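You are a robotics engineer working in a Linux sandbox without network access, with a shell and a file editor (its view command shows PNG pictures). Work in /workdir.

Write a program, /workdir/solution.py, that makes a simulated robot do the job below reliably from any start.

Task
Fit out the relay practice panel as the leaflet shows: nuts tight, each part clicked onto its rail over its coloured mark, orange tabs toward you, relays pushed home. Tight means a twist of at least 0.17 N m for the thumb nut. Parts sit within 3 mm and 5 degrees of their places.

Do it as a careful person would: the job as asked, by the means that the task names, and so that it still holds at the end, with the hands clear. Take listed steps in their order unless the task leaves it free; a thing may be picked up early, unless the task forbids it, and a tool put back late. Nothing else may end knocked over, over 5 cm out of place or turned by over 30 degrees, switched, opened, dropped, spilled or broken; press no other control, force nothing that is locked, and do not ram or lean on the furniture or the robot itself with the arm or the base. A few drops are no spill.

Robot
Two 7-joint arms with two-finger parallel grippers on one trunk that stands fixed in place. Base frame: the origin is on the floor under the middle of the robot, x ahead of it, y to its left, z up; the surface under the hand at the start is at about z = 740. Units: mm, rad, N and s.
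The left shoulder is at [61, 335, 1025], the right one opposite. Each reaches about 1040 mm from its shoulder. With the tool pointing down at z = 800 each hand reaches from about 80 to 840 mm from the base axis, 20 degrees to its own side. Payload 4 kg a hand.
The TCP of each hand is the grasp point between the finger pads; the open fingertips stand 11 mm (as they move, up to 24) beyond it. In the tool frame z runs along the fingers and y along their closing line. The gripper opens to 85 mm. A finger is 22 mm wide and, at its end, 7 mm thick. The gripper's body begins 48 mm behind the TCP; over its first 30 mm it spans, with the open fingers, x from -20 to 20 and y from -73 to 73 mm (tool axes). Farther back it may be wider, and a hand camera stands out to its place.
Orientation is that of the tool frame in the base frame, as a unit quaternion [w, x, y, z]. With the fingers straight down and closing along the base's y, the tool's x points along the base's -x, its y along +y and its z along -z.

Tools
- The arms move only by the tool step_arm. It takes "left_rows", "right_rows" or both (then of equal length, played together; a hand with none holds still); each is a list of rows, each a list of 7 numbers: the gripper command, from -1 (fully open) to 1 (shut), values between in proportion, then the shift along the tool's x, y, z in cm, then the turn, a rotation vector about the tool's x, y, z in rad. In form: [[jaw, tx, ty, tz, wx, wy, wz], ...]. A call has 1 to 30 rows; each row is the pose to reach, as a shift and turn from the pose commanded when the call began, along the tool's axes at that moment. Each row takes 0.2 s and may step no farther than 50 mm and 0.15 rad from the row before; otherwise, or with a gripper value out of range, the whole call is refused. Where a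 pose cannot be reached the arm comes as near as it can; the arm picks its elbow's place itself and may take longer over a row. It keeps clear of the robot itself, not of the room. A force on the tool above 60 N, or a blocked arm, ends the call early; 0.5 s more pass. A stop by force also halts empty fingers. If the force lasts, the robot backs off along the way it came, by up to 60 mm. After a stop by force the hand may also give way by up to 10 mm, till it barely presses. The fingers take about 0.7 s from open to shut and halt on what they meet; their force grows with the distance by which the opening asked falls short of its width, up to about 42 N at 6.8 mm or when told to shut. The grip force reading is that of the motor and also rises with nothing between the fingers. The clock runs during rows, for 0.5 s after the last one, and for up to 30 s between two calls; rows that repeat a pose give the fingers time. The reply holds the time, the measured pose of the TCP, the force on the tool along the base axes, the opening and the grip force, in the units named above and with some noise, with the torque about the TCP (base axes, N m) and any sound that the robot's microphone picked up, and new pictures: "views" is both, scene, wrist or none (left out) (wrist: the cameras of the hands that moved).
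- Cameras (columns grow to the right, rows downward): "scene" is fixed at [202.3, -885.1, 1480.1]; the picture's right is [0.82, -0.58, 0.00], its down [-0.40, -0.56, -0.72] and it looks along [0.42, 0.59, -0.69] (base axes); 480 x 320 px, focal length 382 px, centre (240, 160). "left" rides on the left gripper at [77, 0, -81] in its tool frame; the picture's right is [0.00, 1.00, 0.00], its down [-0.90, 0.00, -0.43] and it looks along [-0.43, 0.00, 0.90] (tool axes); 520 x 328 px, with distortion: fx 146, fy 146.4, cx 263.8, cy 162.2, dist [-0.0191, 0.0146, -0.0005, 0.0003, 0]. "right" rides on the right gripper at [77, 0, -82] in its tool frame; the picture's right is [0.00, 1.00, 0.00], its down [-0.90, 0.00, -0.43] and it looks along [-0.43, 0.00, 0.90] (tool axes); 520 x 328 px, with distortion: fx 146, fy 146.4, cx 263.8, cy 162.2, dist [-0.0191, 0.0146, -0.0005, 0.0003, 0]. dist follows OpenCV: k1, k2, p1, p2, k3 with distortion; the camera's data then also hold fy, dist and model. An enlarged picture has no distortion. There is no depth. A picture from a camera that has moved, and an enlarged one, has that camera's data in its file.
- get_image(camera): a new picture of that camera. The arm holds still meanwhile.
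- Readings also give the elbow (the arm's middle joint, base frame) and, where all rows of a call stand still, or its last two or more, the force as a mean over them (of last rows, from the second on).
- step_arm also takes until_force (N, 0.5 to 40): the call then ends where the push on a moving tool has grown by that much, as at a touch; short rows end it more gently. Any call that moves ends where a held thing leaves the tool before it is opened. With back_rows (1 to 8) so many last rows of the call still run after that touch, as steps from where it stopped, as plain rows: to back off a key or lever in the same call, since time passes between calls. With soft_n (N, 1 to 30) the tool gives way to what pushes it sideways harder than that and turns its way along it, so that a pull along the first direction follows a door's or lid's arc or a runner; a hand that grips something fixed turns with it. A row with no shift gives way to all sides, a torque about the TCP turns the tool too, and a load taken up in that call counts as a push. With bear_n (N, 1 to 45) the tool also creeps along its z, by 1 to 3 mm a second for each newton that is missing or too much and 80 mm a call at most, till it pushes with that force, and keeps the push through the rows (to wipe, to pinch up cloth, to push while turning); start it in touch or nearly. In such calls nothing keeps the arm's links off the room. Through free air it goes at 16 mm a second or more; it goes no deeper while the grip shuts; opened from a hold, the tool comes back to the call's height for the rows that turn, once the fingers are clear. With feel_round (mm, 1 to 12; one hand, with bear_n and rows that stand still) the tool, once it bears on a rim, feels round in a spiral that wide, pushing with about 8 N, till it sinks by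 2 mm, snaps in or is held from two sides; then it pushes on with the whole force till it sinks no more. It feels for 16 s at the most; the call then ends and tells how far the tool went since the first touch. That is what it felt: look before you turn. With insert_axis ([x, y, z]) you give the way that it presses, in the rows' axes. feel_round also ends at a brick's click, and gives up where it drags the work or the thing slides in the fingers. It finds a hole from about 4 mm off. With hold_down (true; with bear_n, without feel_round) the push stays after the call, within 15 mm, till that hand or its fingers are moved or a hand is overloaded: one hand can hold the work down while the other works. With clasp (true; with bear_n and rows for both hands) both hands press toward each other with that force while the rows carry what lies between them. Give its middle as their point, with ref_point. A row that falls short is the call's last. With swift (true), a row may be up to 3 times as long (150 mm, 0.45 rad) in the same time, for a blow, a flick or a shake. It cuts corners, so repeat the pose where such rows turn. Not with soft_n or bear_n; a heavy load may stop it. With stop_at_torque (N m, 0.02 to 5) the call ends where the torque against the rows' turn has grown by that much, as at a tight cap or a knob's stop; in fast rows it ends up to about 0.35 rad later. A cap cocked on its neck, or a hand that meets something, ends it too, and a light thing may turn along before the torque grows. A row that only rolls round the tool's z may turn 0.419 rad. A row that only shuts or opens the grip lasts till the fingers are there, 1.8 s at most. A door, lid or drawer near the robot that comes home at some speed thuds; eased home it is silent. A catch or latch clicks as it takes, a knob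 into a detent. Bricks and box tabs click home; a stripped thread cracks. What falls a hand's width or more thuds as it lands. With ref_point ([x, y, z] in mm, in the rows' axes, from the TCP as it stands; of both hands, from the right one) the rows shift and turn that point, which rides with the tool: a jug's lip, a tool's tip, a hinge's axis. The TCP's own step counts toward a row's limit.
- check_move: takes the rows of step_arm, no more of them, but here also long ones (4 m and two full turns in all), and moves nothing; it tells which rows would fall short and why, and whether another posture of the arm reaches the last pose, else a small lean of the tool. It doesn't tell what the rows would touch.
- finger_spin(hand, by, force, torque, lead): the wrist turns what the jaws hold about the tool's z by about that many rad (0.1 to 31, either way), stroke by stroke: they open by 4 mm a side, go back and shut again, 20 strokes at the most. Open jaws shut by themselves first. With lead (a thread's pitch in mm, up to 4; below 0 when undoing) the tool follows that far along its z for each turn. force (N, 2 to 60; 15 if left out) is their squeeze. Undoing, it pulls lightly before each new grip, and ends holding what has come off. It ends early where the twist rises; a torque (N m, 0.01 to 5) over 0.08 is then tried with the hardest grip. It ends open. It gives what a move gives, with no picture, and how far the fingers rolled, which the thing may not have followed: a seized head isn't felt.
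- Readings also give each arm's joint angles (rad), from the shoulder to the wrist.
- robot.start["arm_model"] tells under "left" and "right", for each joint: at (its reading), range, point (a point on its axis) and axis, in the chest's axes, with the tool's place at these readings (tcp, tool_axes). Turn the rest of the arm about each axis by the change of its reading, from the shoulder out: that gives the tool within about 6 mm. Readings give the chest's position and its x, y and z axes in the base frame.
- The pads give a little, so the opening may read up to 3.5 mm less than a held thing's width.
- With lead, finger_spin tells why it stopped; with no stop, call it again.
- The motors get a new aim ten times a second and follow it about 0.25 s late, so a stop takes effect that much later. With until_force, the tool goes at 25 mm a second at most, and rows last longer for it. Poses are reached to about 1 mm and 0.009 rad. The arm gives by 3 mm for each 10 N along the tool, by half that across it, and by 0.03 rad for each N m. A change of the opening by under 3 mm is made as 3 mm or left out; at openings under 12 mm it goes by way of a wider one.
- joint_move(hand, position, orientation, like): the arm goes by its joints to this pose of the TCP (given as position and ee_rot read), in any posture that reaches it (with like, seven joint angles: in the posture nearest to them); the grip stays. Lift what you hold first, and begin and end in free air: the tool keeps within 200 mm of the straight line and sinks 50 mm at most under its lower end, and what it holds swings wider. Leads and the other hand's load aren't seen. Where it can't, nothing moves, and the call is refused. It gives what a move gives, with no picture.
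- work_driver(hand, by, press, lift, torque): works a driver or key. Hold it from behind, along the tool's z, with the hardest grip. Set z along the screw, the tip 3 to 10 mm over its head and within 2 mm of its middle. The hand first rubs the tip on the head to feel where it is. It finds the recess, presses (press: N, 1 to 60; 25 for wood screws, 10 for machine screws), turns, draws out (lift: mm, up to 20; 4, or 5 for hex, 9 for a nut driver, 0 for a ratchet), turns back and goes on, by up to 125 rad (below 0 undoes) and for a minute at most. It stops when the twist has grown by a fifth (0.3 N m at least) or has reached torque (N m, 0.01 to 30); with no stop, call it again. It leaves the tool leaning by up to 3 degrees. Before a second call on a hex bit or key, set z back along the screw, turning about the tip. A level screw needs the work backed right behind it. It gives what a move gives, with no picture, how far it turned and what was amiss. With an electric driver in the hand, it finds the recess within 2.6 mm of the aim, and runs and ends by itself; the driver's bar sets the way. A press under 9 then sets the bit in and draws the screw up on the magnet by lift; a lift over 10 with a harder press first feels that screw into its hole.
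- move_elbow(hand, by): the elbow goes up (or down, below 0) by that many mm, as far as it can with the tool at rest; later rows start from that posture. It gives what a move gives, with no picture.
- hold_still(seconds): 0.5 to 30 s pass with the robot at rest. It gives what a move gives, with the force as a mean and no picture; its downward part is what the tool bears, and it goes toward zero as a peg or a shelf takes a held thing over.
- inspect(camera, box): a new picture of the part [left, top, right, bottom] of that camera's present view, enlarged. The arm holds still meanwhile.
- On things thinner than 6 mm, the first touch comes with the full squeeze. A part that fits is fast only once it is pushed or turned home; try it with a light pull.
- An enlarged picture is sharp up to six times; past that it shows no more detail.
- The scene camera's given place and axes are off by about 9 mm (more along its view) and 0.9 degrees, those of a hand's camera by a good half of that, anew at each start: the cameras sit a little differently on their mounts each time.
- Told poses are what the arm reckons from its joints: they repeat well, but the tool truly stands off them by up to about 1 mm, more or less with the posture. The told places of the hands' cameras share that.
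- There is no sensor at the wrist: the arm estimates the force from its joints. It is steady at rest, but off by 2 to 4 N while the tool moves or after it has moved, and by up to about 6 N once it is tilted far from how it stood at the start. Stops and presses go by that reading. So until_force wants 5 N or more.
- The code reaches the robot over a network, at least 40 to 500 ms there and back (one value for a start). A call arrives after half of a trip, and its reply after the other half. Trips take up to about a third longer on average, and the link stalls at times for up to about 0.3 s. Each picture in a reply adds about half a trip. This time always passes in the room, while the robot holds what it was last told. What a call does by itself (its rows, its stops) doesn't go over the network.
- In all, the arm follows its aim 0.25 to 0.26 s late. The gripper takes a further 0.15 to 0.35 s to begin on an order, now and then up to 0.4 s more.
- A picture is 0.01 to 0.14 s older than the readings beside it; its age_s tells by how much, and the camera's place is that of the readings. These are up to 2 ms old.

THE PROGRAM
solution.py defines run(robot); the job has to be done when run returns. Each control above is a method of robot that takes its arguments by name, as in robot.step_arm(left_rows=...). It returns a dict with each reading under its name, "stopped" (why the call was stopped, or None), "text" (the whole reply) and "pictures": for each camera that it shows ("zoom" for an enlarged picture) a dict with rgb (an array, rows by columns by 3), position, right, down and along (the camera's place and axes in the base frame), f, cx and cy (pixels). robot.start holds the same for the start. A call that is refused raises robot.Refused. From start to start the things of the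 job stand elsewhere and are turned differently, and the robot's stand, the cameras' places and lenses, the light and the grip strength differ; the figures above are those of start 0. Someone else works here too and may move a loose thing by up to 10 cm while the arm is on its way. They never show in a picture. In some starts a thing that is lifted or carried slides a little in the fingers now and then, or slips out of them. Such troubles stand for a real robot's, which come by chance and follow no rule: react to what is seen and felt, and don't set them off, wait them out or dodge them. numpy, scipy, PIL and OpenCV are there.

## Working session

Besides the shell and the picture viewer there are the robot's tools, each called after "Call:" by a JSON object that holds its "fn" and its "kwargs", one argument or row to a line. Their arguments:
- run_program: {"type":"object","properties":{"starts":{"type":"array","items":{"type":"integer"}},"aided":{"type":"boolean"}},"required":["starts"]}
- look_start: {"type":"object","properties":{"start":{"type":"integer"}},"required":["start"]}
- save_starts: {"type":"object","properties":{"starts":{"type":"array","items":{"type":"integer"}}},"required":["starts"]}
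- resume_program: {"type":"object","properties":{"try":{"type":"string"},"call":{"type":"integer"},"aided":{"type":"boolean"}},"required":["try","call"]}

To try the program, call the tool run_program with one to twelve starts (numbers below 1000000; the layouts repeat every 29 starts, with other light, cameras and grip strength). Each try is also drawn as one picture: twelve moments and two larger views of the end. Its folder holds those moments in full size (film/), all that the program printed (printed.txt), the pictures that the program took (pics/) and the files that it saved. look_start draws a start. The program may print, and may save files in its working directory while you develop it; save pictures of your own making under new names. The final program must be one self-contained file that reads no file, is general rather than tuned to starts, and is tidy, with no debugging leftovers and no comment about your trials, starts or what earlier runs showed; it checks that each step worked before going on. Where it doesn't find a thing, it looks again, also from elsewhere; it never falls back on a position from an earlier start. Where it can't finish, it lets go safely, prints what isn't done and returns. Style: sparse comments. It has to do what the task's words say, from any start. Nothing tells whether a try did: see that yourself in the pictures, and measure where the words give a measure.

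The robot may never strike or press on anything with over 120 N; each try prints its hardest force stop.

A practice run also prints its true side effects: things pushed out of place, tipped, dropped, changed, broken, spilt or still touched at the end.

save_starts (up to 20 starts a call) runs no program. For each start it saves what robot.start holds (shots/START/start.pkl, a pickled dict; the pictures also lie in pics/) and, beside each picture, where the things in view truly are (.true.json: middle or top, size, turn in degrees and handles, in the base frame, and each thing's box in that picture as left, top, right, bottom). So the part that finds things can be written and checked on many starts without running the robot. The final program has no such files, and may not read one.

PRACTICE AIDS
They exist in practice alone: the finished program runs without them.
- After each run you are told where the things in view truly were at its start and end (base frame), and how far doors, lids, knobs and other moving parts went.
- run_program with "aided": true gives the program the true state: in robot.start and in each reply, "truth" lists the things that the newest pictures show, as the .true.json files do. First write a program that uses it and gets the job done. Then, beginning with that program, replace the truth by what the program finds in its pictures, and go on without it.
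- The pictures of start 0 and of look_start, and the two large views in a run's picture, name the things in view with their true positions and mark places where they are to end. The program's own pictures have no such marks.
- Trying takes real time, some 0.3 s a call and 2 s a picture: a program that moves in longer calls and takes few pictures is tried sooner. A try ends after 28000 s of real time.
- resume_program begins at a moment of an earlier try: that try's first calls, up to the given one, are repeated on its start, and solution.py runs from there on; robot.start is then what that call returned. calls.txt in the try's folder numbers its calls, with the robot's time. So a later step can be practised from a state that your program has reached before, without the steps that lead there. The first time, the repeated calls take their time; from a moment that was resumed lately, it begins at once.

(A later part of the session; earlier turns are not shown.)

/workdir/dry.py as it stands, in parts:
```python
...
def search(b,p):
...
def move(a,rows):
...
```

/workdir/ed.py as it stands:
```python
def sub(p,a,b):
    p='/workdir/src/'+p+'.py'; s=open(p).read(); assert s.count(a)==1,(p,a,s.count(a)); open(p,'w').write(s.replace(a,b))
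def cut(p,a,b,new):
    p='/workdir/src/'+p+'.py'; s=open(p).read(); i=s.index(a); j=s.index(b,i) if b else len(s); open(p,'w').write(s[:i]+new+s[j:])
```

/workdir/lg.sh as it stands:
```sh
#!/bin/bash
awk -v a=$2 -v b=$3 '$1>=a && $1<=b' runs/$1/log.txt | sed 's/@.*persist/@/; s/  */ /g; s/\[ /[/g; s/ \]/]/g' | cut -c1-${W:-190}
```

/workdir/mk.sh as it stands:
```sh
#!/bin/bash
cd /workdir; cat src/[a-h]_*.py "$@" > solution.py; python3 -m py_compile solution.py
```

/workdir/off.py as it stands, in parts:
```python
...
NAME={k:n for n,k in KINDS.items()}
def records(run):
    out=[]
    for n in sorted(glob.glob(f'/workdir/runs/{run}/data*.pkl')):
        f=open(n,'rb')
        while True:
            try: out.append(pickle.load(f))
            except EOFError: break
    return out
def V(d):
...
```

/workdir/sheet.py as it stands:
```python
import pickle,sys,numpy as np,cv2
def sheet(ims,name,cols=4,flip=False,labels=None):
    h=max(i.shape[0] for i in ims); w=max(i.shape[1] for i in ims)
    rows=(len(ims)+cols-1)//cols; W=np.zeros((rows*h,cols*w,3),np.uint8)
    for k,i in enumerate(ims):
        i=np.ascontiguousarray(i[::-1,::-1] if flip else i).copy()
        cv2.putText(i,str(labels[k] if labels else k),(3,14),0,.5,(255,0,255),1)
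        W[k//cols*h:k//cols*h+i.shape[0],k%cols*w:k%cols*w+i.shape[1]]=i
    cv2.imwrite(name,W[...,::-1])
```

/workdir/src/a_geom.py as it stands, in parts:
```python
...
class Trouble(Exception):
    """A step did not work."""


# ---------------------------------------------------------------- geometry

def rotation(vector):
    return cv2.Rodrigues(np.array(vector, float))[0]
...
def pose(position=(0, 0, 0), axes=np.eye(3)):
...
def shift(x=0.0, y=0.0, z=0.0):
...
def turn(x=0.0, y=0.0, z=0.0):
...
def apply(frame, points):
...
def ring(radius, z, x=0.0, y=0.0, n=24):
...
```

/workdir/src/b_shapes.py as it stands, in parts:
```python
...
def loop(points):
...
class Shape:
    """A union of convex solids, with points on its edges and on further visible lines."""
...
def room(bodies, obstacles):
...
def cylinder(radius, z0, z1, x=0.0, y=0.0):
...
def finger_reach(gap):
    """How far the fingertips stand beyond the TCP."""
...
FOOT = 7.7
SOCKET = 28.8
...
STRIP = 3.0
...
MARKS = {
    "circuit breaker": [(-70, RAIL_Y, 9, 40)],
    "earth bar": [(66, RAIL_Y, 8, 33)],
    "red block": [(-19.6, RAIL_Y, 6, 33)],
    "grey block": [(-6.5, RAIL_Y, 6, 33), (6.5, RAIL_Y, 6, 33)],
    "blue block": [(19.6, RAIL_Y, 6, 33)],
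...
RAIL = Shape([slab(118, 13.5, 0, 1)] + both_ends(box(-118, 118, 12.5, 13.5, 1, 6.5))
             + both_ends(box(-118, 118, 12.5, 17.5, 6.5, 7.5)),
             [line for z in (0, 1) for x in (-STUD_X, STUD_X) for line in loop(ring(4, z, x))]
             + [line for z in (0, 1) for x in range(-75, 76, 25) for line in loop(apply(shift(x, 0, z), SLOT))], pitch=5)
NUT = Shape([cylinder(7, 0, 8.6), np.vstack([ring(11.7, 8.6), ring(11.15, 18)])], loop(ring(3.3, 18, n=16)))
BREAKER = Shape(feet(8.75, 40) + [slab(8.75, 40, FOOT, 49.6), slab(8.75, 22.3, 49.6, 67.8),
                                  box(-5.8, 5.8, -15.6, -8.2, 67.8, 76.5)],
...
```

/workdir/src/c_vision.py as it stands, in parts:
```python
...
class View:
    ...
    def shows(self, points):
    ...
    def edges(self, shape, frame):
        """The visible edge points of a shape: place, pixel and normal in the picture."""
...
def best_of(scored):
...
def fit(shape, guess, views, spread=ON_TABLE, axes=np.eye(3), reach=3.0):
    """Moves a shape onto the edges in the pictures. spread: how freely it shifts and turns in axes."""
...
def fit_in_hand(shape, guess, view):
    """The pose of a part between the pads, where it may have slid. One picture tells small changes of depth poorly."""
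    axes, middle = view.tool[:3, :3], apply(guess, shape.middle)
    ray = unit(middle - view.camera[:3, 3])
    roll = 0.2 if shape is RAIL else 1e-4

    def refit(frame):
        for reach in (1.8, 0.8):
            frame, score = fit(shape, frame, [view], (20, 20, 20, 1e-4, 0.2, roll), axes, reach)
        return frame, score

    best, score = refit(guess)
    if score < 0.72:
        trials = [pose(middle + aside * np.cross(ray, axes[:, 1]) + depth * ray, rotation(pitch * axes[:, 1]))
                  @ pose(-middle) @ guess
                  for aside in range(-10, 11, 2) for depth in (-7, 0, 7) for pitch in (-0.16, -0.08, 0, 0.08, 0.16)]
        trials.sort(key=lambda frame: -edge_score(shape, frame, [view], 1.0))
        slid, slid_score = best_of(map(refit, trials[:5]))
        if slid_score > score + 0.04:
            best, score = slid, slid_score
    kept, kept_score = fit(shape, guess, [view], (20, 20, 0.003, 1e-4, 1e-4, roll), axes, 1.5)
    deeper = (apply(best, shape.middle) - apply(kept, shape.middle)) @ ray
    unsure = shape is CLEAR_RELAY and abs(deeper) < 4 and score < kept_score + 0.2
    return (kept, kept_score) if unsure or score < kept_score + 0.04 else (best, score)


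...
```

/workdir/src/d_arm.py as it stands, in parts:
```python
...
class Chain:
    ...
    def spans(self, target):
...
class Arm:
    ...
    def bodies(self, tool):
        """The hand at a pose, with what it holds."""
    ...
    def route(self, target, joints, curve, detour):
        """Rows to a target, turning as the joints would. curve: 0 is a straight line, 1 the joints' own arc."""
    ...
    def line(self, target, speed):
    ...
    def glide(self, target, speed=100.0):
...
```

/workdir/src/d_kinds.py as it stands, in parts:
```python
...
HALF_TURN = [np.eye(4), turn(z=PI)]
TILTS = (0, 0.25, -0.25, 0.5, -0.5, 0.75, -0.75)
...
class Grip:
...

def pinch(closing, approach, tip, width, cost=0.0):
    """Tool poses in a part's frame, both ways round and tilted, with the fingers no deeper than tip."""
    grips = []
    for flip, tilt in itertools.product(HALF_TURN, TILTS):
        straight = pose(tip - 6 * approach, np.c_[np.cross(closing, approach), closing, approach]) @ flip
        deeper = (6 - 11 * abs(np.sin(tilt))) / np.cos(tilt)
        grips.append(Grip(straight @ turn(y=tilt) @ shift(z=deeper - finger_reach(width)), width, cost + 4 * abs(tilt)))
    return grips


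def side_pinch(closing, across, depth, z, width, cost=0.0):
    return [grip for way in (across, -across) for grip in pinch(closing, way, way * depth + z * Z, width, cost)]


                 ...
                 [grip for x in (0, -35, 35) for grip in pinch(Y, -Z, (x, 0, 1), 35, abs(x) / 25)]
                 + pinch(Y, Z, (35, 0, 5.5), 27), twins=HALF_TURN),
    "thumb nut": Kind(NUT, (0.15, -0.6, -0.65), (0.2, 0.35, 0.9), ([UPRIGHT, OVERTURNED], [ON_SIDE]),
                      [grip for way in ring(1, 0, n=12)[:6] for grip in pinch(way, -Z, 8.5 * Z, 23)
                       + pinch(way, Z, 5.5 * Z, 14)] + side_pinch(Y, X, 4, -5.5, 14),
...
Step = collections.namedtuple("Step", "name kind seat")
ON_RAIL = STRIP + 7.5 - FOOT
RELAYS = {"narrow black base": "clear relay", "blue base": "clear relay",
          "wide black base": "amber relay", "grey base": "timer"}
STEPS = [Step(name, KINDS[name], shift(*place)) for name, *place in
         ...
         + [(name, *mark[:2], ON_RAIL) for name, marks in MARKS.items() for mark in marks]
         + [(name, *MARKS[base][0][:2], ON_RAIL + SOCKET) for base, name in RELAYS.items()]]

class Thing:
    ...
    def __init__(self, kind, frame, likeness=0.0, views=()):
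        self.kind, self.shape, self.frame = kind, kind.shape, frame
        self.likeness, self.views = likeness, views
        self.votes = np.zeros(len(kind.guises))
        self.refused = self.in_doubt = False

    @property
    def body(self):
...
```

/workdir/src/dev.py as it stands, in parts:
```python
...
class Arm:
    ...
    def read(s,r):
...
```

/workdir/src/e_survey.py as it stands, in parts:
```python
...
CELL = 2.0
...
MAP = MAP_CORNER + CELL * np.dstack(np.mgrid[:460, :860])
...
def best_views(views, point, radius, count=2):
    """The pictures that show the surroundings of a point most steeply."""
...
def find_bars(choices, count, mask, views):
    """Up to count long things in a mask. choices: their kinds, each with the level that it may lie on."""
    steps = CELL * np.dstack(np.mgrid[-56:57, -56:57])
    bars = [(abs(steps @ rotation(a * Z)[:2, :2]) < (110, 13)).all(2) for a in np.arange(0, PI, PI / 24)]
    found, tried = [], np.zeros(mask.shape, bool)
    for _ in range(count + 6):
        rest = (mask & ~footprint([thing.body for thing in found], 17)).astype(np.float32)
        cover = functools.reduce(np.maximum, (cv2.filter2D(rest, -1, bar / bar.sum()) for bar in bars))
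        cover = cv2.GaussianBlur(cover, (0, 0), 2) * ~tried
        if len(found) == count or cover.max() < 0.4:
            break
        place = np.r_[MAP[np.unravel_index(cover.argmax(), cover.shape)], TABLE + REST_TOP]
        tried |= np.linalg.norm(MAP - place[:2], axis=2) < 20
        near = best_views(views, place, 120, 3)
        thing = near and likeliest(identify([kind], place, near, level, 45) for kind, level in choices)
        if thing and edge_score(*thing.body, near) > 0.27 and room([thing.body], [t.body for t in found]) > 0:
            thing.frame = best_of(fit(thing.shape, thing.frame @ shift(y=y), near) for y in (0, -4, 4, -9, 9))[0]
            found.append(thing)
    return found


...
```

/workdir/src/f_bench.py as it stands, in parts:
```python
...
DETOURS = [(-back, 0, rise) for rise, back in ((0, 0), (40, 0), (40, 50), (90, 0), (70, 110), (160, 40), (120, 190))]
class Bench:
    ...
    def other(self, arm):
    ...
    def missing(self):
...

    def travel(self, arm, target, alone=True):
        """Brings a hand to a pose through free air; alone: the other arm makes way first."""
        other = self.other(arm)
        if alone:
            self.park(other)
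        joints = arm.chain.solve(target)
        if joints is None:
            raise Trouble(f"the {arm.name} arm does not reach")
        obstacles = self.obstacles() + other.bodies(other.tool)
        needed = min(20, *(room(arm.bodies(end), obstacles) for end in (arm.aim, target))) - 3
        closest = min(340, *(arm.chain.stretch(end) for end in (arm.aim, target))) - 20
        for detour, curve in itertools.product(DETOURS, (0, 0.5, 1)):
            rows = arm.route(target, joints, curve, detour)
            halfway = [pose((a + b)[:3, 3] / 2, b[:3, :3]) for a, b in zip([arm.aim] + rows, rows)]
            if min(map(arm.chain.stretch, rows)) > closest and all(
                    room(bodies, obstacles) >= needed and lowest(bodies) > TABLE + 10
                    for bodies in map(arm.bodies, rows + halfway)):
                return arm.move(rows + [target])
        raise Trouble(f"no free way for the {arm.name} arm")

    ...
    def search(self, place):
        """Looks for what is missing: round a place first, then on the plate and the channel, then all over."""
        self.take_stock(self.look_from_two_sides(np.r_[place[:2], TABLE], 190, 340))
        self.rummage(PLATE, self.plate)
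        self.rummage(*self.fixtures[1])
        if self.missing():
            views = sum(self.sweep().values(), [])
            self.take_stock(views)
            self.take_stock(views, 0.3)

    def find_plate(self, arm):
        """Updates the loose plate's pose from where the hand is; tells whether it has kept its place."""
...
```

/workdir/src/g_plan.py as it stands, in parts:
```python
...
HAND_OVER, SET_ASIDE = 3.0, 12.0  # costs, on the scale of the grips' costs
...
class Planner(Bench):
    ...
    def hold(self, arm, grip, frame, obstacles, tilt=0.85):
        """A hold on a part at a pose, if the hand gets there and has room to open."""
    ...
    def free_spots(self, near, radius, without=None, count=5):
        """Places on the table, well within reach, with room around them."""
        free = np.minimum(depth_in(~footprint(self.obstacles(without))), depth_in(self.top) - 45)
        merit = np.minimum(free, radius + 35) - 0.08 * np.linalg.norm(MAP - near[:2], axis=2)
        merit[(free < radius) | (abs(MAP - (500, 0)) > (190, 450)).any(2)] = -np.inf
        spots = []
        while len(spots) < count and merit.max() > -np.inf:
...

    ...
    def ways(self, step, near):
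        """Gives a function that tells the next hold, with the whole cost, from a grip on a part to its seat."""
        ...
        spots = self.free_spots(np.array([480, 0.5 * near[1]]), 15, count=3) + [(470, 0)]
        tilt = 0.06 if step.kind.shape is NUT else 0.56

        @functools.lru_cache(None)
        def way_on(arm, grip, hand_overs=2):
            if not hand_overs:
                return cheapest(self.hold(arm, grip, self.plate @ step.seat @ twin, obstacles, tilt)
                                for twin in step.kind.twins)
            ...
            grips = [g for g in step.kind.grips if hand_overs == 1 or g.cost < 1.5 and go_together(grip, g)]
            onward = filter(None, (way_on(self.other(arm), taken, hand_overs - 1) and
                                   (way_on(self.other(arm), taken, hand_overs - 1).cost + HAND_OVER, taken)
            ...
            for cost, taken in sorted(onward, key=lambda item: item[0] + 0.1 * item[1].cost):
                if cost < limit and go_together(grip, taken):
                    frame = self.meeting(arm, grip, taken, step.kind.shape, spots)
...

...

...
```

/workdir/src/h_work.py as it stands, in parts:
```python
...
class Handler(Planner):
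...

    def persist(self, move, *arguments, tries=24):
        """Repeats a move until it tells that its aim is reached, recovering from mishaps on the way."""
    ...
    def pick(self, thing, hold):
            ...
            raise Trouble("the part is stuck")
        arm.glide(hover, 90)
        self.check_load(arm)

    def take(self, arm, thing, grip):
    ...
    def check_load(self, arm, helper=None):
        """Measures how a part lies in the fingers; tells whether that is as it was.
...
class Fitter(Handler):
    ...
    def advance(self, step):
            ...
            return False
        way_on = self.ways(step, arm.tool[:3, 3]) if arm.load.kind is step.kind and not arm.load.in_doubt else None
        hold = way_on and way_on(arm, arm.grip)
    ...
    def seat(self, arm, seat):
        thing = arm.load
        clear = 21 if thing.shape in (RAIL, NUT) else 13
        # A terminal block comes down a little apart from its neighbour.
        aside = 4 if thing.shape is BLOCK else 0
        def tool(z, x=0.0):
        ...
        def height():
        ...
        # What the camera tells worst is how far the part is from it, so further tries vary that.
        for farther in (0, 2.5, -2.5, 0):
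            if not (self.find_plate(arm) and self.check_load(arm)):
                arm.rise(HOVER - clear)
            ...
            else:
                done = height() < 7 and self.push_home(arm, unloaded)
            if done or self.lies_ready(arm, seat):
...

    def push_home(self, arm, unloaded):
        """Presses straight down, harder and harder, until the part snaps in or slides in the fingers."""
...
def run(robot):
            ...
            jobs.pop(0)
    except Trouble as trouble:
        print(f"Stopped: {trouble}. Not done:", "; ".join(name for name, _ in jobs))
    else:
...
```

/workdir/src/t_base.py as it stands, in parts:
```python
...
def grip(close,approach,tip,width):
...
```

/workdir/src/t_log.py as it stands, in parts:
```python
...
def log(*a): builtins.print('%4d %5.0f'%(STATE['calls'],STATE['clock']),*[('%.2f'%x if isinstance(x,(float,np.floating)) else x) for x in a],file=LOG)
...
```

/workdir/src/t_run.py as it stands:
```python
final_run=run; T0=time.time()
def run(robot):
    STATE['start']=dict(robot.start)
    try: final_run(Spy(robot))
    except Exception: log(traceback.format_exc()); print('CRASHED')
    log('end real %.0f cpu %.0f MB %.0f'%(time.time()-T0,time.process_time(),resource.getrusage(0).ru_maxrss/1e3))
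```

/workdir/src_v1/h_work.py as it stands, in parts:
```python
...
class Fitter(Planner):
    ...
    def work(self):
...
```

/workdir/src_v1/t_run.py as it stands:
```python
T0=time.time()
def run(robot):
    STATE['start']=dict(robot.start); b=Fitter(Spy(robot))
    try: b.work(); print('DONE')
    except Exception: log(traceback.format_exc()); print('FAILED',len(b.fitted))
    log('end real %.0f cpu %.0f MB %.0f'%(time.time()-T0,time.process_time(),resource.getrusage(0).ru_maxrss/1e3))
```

```bash
cd /workdir; export OMP_NUM_THREADS=1; python3 - <<'E'
s=open('off.py').read()
s=s.replace("def records(run):\n    out=[]\n    for n in sorted(glob.glob(f'/workdir/runs/{run}/data*.pkl')):","def records(run,files=6):\n    out=[]\n    for n in sorted(glob.glob(f'/workdir/runs/{run}/data*.pkl'))[:files]:")
open('off.py','w').write(s)
E
rm -f runs/024_start49/data0[5-9].pkl runs/024_start49/data1*.pkl runs/024_start37/data0[7-9].pkl runs/024_start37/data[12]*.pkl
cat > j8.py <<'E'
from off import *
for r in (29,32,33,34,35,36,37,38,39,49):
    R=records('024_start%d'%r,2); d=[d for t,d in R if t=='bench'][0]
    views=[V(x) for x in [d for t,d in R if t=='stock'][0]['views']]
    for n,f,_,_ in d['loose']:
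        if n=='rail':
            near=best_views(views,f[:3,3],120,3)
            res=[best_of(fit(RAIL,f@shift(x,y),near) for y in (0,-4,4)) for x in (-25,-12,0,12,25)]
            print(r,f[:3,3],[(round(a[0,3]),round(float(s),2)) for a,s in res],[round(float(v.shows(apply(f,RAIL.skin)).mean()),2) for v in near])
E
python3 j8.py
```

```text
29 [596.58  97.49 756.  ] [(622, 0.53), (610, 0.45), (597, 0.69), (582, 0.44), (572, 0.54)] [1.0, 1.0, 0.51]
29 [599.8  167.36 756.  ] [(575, 0.5), (586, 0.41), (600, 0.64), (613, 0.42), (625, 0.49)] [1.0, 0.53, 0.74]
32 [503.47 271.89 756.  ] [(528, 0.5), (513, 0.42), (503, 0.61), (490, 0.43), (479, 0.52)] [0.86, 0.8, 0.84]
32 [491.98 202.87 756.  ] [(517, 0.55), (502, 0.45), (492, 0.64), (479, 0.46), (467, 0.55)] [0.87, 0.89, 0.56]
33 [497.97 300.05 756.  ] [(473, 0.5), (484, 0.4), (498, 0.62), (506, 0.46), (523, 0.53)] [0.89, 0.8, 0.46]
33 [495.66 370.23 756.  ] [(471, 0.54), (482, 0.45), (496, 0.67), (503, 0.51), (521, 0.57)] [0.92, 0.88, 0.85]
34 [493.46 246.5  756.  ] [(518, 0.62), (506, 0.51), (493, 0.7), (481, 0.48), (469, 0.57)] [0.88, 0.78, 0.91]
34 [478.29 178.2  756.  ] [(503, 0.59), (487, 0.47), (478, 0.65), (465, 0.45), (454, 0.56)] [1.0, 0.78, 0.59]
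35 [635.53 158.84 756.  ] [(661, 0.6), (643, 0.55), (636, 0.74), (622, 0.52), (611, 0.61)] [1.0, 0.62, 1.0]
35 [633.1   90.13 756.  ] [(658, 0.61), (646, 0.51), (633, 0.76), (619, 0.51), (608, 0.62)] [1.0, 1.0, 0.6]
36 [539.59 296.82 756.  ] [(565, 0.64), (547, 0.54), (540, 0.78), (526, 0.54), (515, 0.67)] [0.98, 0.74]
36 [531.7  366.47 756.  ] [(507, 0.54), (518, 0.42), (532, 0.6), (543, 0.42), (556, 0.5)] [1.0, 0.85, 0.8]
37 [444.89 178.99 756.  ] [(468, 0.55), (452, 0.5), (445, 0.69), (432, 0.49), (421, 0.62)] [1.0, 0.55, 0.66]
37 [470.2  113.85 756.  ] [(447, 0.59), (457, 0.49), (470, 0.68), (477, 0.51), (494, 0.55)] [1.0, 1.0, 0.71]
38 [441.58 249.32 756.  ] [(417, 0.57), (428, 0.41), (442, 0.47), (456, 0.37), (466, 0.4)] [1.0, 1.0, 0.59]
38 [419.4  320.37 756.  ] [(394, 0.42), (407, 0.35), (419, 0.53), (431, 0.34), (444, 0.4)] [1.0, 0.56]
39 [551.01 341.21 756.  ] [(526, 0.56), (537, 0.45), (551, 0.66), (562, 0.46), (576, 0.56)] [1.0, 0.52, 0.69]
39 [555.87 271.43 756.  ] [(531, 0.53), (542, 0.44), (556, 0.64), (563, 0.48), (581, 0.53)] [1.0, 0.98, 0.65]
49 [622.73 142.55 756.  ] [(648, 0.6), (630, 0.56), (623, 0.76), (609, 0.52), (598, 0.61)] [1.0, 0.57, 1.0]
49 [626.85 212.4  756.  ] [(652, 0.58), (640, 0.48), (627, 0.73), (613, 0.49), (602, 0.57)] [1.0, 1.0, 0.57]
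```

```bash
cd /workdir; export OMP_NUM_THREADS=1; python3 - <<'E'
import re,glob
# creep before snap
out=[]
for d in glob.glob('runs/02[24]_start*'):
    part=''
    for l in open(d+'/log.txt'):
        if '=====' in l: part=l.split('===== ')[1].split(' real')[0].strip()
        elif 'push True' in l:
            tr=[(float(a),int(b)) for a,b in re.findall(r'(-?[\d.]+):(-?\d+)',l)]
            f=next((b for a,b in tr if tr[0][0]-a>.8),None)
            out.append((part,max(b for a,b in tr),f))
import collections
D=collections.defaultdict(list)
for p,m,f in out: D[p].append((m,f or 0))
for p,v in D.items(): print(p,'max',sorted(m for m,f in v)[-4:],'creep at',sorted(f for m,f in v)[-4:])
E
python3 - <<'E'
from ed import *
cut('b_shapes','NUT = Shape(','BREAKER = Shape(','''NUT = Shape([cylinder(6.8, 0, 8.4), np.vstack([ring(11.4, 8.4), ring(11.3, 18)])],
            loop(ring(3.3, 18, n=16)) + loop(ring(4.1, 0, n=16)))
''')
sub('a_geom','''    """A step did not work."""
''','''    """A step did not work."""


class Lost(Exception):
    """A part is nowhere to be found."""
''')
cut('d_kinds','def pinch(','def side_pinch(','''def pinch(closing, approach, tip, width, cost=0.0, corner=11):
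    """Tool poses in a part's frame, both ways round and tilted, with the fingers' corners no deeper than tip."""
    grips = []
    for flip, tilt in itertools.product(HALF_TURN, TILTS):
        straight = pose(tip - 6 * approach, np.c_[np.cross(closing, approach), closing, approach]) @ flip
        deeper = (6 - corner * abs(np.sin(tilt))) / np.cos(tilt)
        grips.append(Grip(straight @ turn(y=tilt) @ shift(z=deeper - finger_reach(width)), width, cost + 4 * abs(tilt)))
    return grips


''')
sub('d_kinds','for grip in pinch(way, -Z, 8.5 * Z, 23)','for grip in pinch(way, -Z, 8.5 * Z, 23, corner=3)')
sub('d_kinds','+ pinch(Y, Z, (35, 0, 5.5), 27), twins','+ pinch(Y, Z, (35, 0, 5), 27, 1) + pinch(Y, Z, (35, 0, 12), 35), twins')
sub('d_kinds','''(name, *MARKS[base][0][:2], ON_RAIL + SOCKET) for base''','''(name, MARKS[base][0][0], SOCKET_Y, ON_RAIL + SOCKET) for base''')
sub('d_kinds','''ON_RAIL = STRIP + 7.5 - FOOT
''','''ON_RAIL = STRIP + 7.5 - FOOT
SOCKET_Y = -47.3
''')
sub('e_survey','''            thing.frame = best_of(fit(thing.shape, thing.frame @ shift(y=y), near) for y in (0, -4, 4, -9, 9))[0]
''','''            for steps in ([shift(y=y) for y in (0, -4, 4, -9, 9)], [shift(x=x) for x in range(-50, 51, 5)]):
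                thing.frame = best_of(fit(thing.shape, thing.frame @ step, near) for step in steps)[0]
''')
sub('e_survey','''    steps = CELL * np.dstack(np.mgrid[-56:57, -56:57])
    bars = [(abs(steps @''','''    around = CELL * np.dstack(np.mgrid[-56:57, -56:57])
    bars = [(abs(around @''')
# travel
sub('f_bench','''    def travel(self, arm, target, alone=True):
        """Brings a hand to a pose through free air; alone: the other arm makes way first."""''','''    def inward(self, place):
        """The level shift that takes a place well away from the table's edges."""
        cells = MAP[::5, ::5][self.top[::5, ::5]]
        return np.clip(place[..., :2], cells.min(0) + 140, cells.max(0) - 140) - place[..., :2]

    def travel(self, arm, target, alone=True):
        """Brings a hand to a pose through free air, a load over the table if it can. alone: the other arm makes way."""
        def brink(tools):
            return abs(self.inward(np.array(tools)[:, :3, 3])).max()
''')
sub('f_bench','''        for detour, curve in itertools.product(DETOURS, (0, 0.5, 1)):
            rows = arm.route(target, joints, curve, detour)
''','''        for wary, detour, curve in itertools.product([True] * bool(arm.load) + [False], DETOURS, (0, 0.5, 1)):
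            rows = arm.route(target, joints, curve, detour)
            if wary and brink(rows) > brink([arm.aim, target]) + 25:
                continue
''')
sub('g_plan','''        merit = np.minimum(free, radius + 35) - 0.08 * np.linalg.norm(MAP - near[:2], axis=2)
''','''        merit = np.minimum(free, radius + 35) - 0.08 * np.linalg.norm(MAP - near[:2], axis=2)
        merit -= 0.3 * abs(self.inward(MAP)).max(2)
''')
cut('g_plan','            onward = filter(None, (way_on(','                if cost < limit','''            onward = [(hold.cost + HAND_OVER + self.setbacks[grip.width, taken], taken) for taken in grips
                      if (hold := way_on(self.other(arm), taken, hand_overs - 1))]
            for cost, taken in sorted(onward, key=lambda item: item[0] + 0.1 * item[1].cost):
''')
sub('g_plan','''        tilt = 0.06 if step.kind.shape is NUT else 0.56
''','')
sub('g_plan','self.plate @ step.seat @ twin, obstacles, tilt)','self.plate @ step.seat @ twin, obstacles, 0.56)')
sub('g_plan','self.setbacks[grip.width, taken], taken) for taken in grips','self.setbacks[self.other(arm), taken], taken) for taken in grips')
# pick
sub('h_work','''        arm.glide(hover, 90)
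        self.check_load(arm)
''','''        self.lift(arm, hover)
        self.check_load(arm)

    def lift(self, arm, hover):
        """Raises a part, away from the table's edge as soon as there is room."""
        straight, inward, obstacles = arm.line(hover, 60), self.inward(arm.load.middle), self.obstacles()
        for late, share in itertools.product((0, 0.3, 0.6), (1, 0.5)):
            rows = [shift(*inward * share * np.clip(1.7 * (k + 1) / len(straight) - late, 0, 1)) @ row
                    for k, row in enumerate(straight)]
            if all(arm.chain.spans(row) and room(arm.bodies(row), obstacles) > 10 for row in rows):
                return arm.move(rows)
        return arm.move(straight)
''')
sub('h_work','''        if self.missing():
            self.search(self.last_place)
        things = [thing for thing in self.loose if thing.kind is step.kind]
        if not things:
            raise Trouble(f"the {step.name} is not to be seen")
''','''        for _ in range(4):
            if self.missing():
                self.search(self.last_place)
            if things := [thing for thing in self.loose if thing.kind is step.kind]:
                break
        else:
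            raise Lost(f"the {step.name} is not to be seen")
''')
sub('h_work','''    except Trouble as trouble:
        print(f"Stopped''','''    except (Trouble, Lost) as trouble:
        print(f"Stopped''')
sub('h_work','tries=24','tries=40')
sub('d_kinds','''        self.refused = self.in_doubt = False
''','''        self.refused = self.in_doubt = False
        self.moves = 0
''')
sub('h_work','''        way_on = self.ways(step, arm.tool[:3, 3]) if arm.load.kind''','''        arm.load.moves += 1
        arm.load.in_doubt |= arm.load.moves > 8
        way_on = self.ways(step, arm.tool[:3, 3]) if arm.load.kind''')
sub('h_work','''        for farther in (0, 2.5, -2.5, 0):
''','''        for farther, wary in ((0, relay), (2, relay), (-2, relay), (0, False)):
''')
sub('h_work','''        clear = 21 if thing.shape in (RAIL, NUT) else 13
''','''        relay = pin_cue in thing.kind.cues
        clear = 21 if thing.shape in (RAIL, NUT) else 13
''')
sub('h_work','''height() < 7 and self.push_home(arm, unloaded)''','''height() < (8.3 if relay else 7) and self.push_home(arm, unloaded, wary)''')
cut('h_work','    def push_home(','            deeper = ','''    def push_home(self, arm, unloaded, wary=False):
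        """Presses down, harder and harder, until the part snaps in. wary: it should begin to yield well before that."""
        start = arm.tool[2, 3]
        for _ in range(14):
            load, sunk = arm.force - unloaded, start - arm.tool[2, 3]
            if arm.clicked or load[2] > (32 if wary and sunk < 0.8 else 50) or sunk > 6:
                break
''')
E
./mk.sh src/t_log.py src/t_run.py; (python3 dry.py runs/024_start{49,38,37} > v/d1.txt 2>&1 & python3 dry.py runs/024_start{35,32,34} > v/d2.txt 2>&1; wait); cut -c1-500 v/d1.txt v/d2.txt
```

```text
circuit breaker max [26, 26, 27, 30] creep at [26, 26, 27, 30]
earth bar max [28, 28, 29, 29] creep at [28, 28, 29, 29]
red block max [21, 26, 26, 29] creep at [21, 26, 26, 29]
grey block max [26, 27, 27, 29] creep at [26, 27, 27, 29]
blue block max [23, 25, 27, 30] creep at [23, 25, 27, 30]
narrow black base max [25, 25, 29, 30] creep at [25, 25, 29, 30]
blue base max [25, 28, 29, 35] creep at [25, 28, 29, 35]
wide black base max [30, 32, 35, 38] creep at [30, 32, 35, 38]
grey base max [25, 27, 35, 35] creep at [25, 27, 35, 35]
clear relay max [34, 34, 36, 38] creep at [27, 28, 34, 35]
amber relay max [35, 35, 36, 36] creep at [24, 25, 26, 28]
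timer max [29, 32, 33, 34] creep at [18, 18, 19, 23]
start49 40s 3532 rows ra:l1 ra:l5 [slide 9/9 room 20] thnu:l4 thnu:l7 thnu:l2 cibr:l5 eaba:l3 rebl:r6 grbl:r4 grbl:r5 blbl:r5 nablba:l4 blba:r9 wiblba:r6 grba:r4 clre:r7 clre:r15 amre:r6 ti:r5 [slide 42/42 room 6]
start38 39s 3297 rows ra:l1 thnu:l2 cibr:l0 eaba:l3 rebl:r3 grbl:r4 grbl:r5 blbl:l4 nablba:l3 blba:l3 wiblba:l0 grba:r2 clre:l3 clre:r3 amre:r5 ti:r3 [slide 22/22 room 4]
start37 33s 3140 rows ra:l1 thnu:r2 thnu:l2 cibr:l0 eaba:l3 rebl:r3 grbl:r4 blbl:r4 nablba:r3 blba:r3 wiblba:r0 grba:l2 clre:r3 amre:r3 ti:r3 [slide 43/43 room 4]
start35 42s 3101 rows ra:r3 ra:l1 thnu:l2 thnu:r2 thnu:l5 cibr:l2 eaba:l4 rebl:r5 grbl:r8 grbl:r9 blbl:r9 nablba:r0 blba:r0 wiblba:r0 grba:r2 clre:r3 amre:l3 ti:r12
start32 35s 3299 rows ra:l1 thnu:l2 cibr:l0 eaba:l3 rebl:r4 grbl:r4 grbl:r6 blbl:r4 nablba:r3 blba:r3 wiblba:l0 grba:r2 clre:r3 amre:l3 ti:r4 [slide 5/5 room 30]
start34 33s 3163 rows ra:l1 thnu:l2 cibr:l0 eaba:l3 rebl:l3 grbl:r4 blbl:r4 nablba:l3 blba:r3 wiblba:l0 grba:r2 clre:r3 clre:l3 amre:r3 ti:r3
```

```bash
cd /workdir; W=150 ./lg.sh 024_start34 205 275; grep -n "finger_spin" runs/024_start34/calls.txt | head -5; sed -n 228,236p runs/024_start34/calls.txt; grep -h -A1 "rose to the torque" runs/024_start3[345]/log.txt | grep " spin" | sed 's/  */ /g' | cut -c1-90 | head -24
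```

```text
 207 346 pick thumb nut [521.6 507.1 749.] left y[1 0 0] z[0. 0. -1.] w23 cost 1.60 room 30.00
 215 367 take [-0. -0.9 0.4 0.1 -0. -0.3] gap 22.50 F [0.4 -1.1 0.5]
 218 370 held [0.5 -0.3 -0. 0. -0. 0.] 0.73
 218 370 seat left y[1 0 0] z[0. 0. -1.] w23
 221 375 held [0.1 0. 0. 0. -0. -0.] 0.77
 225 380 held [0.1 0. 0. 0. -0. 0.] 0.70
 228 384 touch [0. -0.3 13.6 -0. -0.2 0.1] F [0.8 -1.8 -1.1]
 231 386 held [0.1 0. -0. 0. -0. 0.] 0.72
 234 391 touch [0.3 0.5 13.6 -0. -0.1 0.1] F [0.7 -1.1 0.2]
 237 392 held [0.1 0. -0. 0. -0. 0.] 0.73
 240 398 touch [-0.8 0.2 7.7 -0.3 0.3 -0.4] F [0.4 -1.5 0.8]
 244 401 SEATED [-0.1 -0.2 5.8 0. 0. 0.2] 0.78
 247 404 SEATED [-0. 0. 6.3 0. -0. -0.] 0.79
 251 473 spin 16.58 6 34.50 [0.9 -1.9 0.] [0.19, 0.04, -0.16]
 257 488 SEATED [-0. 0. 3.9 0. -0. 0.] 0.57
 261 558 spin 17.98 6 35.10 [-0.6 -1.2 -0.5] [-0.01, -0.14, 0.05]
 266 563 SEATED [0. 0. 1.3 0. -0. -0.] 0.61
 270 596 > finger_spin the twist at the wrist rose to the torque asked for []
 270 596 spin 3.14 3 35.10 [0. -0.7 -1.2] [-0.05, 0.03, 0.06]
 275 602 SEATED [-0. -0. 0.8 -0. 0. -0.] 0.51
251:251 472.7 s finger_spin
261:261 558.2 s finger_spin
270:270 596.5 s finger_spin
279:279 618.7 s finger_spin
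315:315 736.5 s finger_spin
228 384.4 s step_arm
229 386.0 s step_arm
230 386.3 s inspect
231 386.8 s inspect
232 387.9 s step_arm
233 389.1 s step_arm
234 390.8 s step_arm
235 392.4 s step_arm
236 392.7 s inspect
 280 716 spin 7.37 5 35.10 [-0.9 1.9 -0.4] [-0.3, -0.08, -0.04]
 289 740 spin 0.04 2 33.90 [-1.4 2.3 0.6] [-0.46, -0.17, -0.06]
 343 986 spin 2.86 3 35.10 [ 0.1 0.7 -0.4] [-0.25, 0.01, 0.18]
 352 1010 spin 0.02 2 33.90 [0.3 0.5 0.1] [-0.19, 0.13, 0.1]
 407 1262 spin 4.12 3 35.10 [-0.9 2.1 -1.3] [-0.38, -0.13, 0.16]
 416 1287 spin 0.19 2 35.10 [ 1.5 0.7 -0.1] [-0.15, 0.1, 0.09]
 471 1561 spin 6.51 5 36.00 [-1. 1. -2.2] [-0.12, -0.19, 0.04]
 480 1584 spin 0.04 2 33.90 [0.7 1.5 0.6] [-0.16, -0.03, 0.23]
 270 596 spin 3.14 3 35.10 [ 0. -0.7 -1.2] [-0.05, 0.03, 0.06]
 279 619 spin 0.02 2 34.50 [-0.7 -1.2 -0.6] [-0.02, -0.09, -0.27]
 334 857 spin 3.68 3 35.10 [ 0. -0.7 -1.2] [0.08, -0.1, -0.09]
 343 882 spin 0.96 2 35.10 [-0.3 -1.7 -0.2] [0.03, -0.06, -0.19]
 408 1140 spin 6.02 4 35.10 [ 0.8 -1.5 0.4] [0.1, 0.26, 0.1]
 417 1161 spin 0.04 2 34.50 [-0.5 -0.9 -0.4] [0.09, -0.18, 0.11]
 482 1422 spin 6.51 5 35.10 [ 0.1 -1. -1.2] [0.15, -0.04, -0.04]
 491 1444 spin 0.04 2 34.50 [-0.7 -0.8 0.2] [0.01, 0.01, 0.13]
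 257 595 spin 3.77 4 35.20 [ 1.4 1. -2.2] [-0.34, 0.28, 0.15]
 266 619 spin 0.19 2 35.20 [ 0.8 1.7 -0.5] [-0.38, 0.07, 0.17]
 320 874 spin 4.68 4 35.20 [ 0.1 0.3 -0.1] [-0.15, -0.21, 0.17]
 329 897 spin 0.04 2 35.20 [ 1.9 0.9 -0.7] [-0.19, 0.34, -0.02]
 384 1137 spin 3.56 3 35.20 [ 0.6 -0.5 0. ] [0.05, 0.23, 0.06]
 393 1160 spin 0.04 2 34.60 [ 0.2 -1.1 0.4] [0.11, 0.23, -0.08]
 475 1479 spin 5.50 5 35.20 [0.3 1. 1.3] [-0.2, 0.22, -0.03]
 484 1502 spin 0.19 2 35.20 [ 0. -0.3 -0.4] [0.0, 0.06, -0.06]
```

```bash
cd /workdir && ls && wc -l src/*.py && ls runs | tail -20
```

```text
__pycache__
cal0.pkl
dry.py
ed.py
g1.py
g10.py
g11.py
g12.py
g13.py
g14.py
g15.py
g16.py
g17.py
g18.py
g19.py
g2.py
g20.py
g21.py
g22.py
g3.py
g4.py
g5.py
g6.py
g7.py
g8.py
g9.py
h1.py
h10.py
h11.py
h12.py
h13.py
h2.py
h3.py
h4.py
h5.py
h6.py
h7.py
h8.py
h9.py
i1.py
i2.py
i3.py
i4.py
i5.py
i6.py
i7.py
i8.py
j1.py
j2.py
j3.py
j4.py
j5.py
j6.py
j7.py
j8.py
lg.sh
mk.sh
off.py
pics
runs
sheet.py
shots
solution.py
src
src_v1
src_v2
src_v3
start0
tr.py
tr.sh
v
   101 src/a_geom.py
   200 src/b_shapes.py
   335 src/c_vision.py
   219 src/d_arm.py
   206 src/d_kinds.py
    60 src/dev.py
    30 src/e1.py
   242 src/e_survey.py
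   247 src/f_bench.py
   192 src/g_plan.py
   411 src/h_work.py
    38 src/kin.py
    89 src/t_base.py
    26 src/t_collect.py
    31 src/t_drop.py
    25 src/t_e1.py
    32 src/t_e2.py
    20 src/t_e3.py
     9 src/t_e4.py
    32 src/t_e5.py
    40 src/t_e6.py
   131 src/t_log.py
     6 src/t_run.py
     6 src/t_s1.py
  2728 total
024_start32
024_start33
024_start34
024_start35
024_start36
024_start37
024_start38
024_start39
024_start49
cal0.pkl
cal1.pkl
cal13.pkl
cal2.pkl
cal20.pkl
cal26.pkl
cal6.pkl
cal9.pkl
nuts_a.pkl
nuts_b.pkl
parts0.pkl
```

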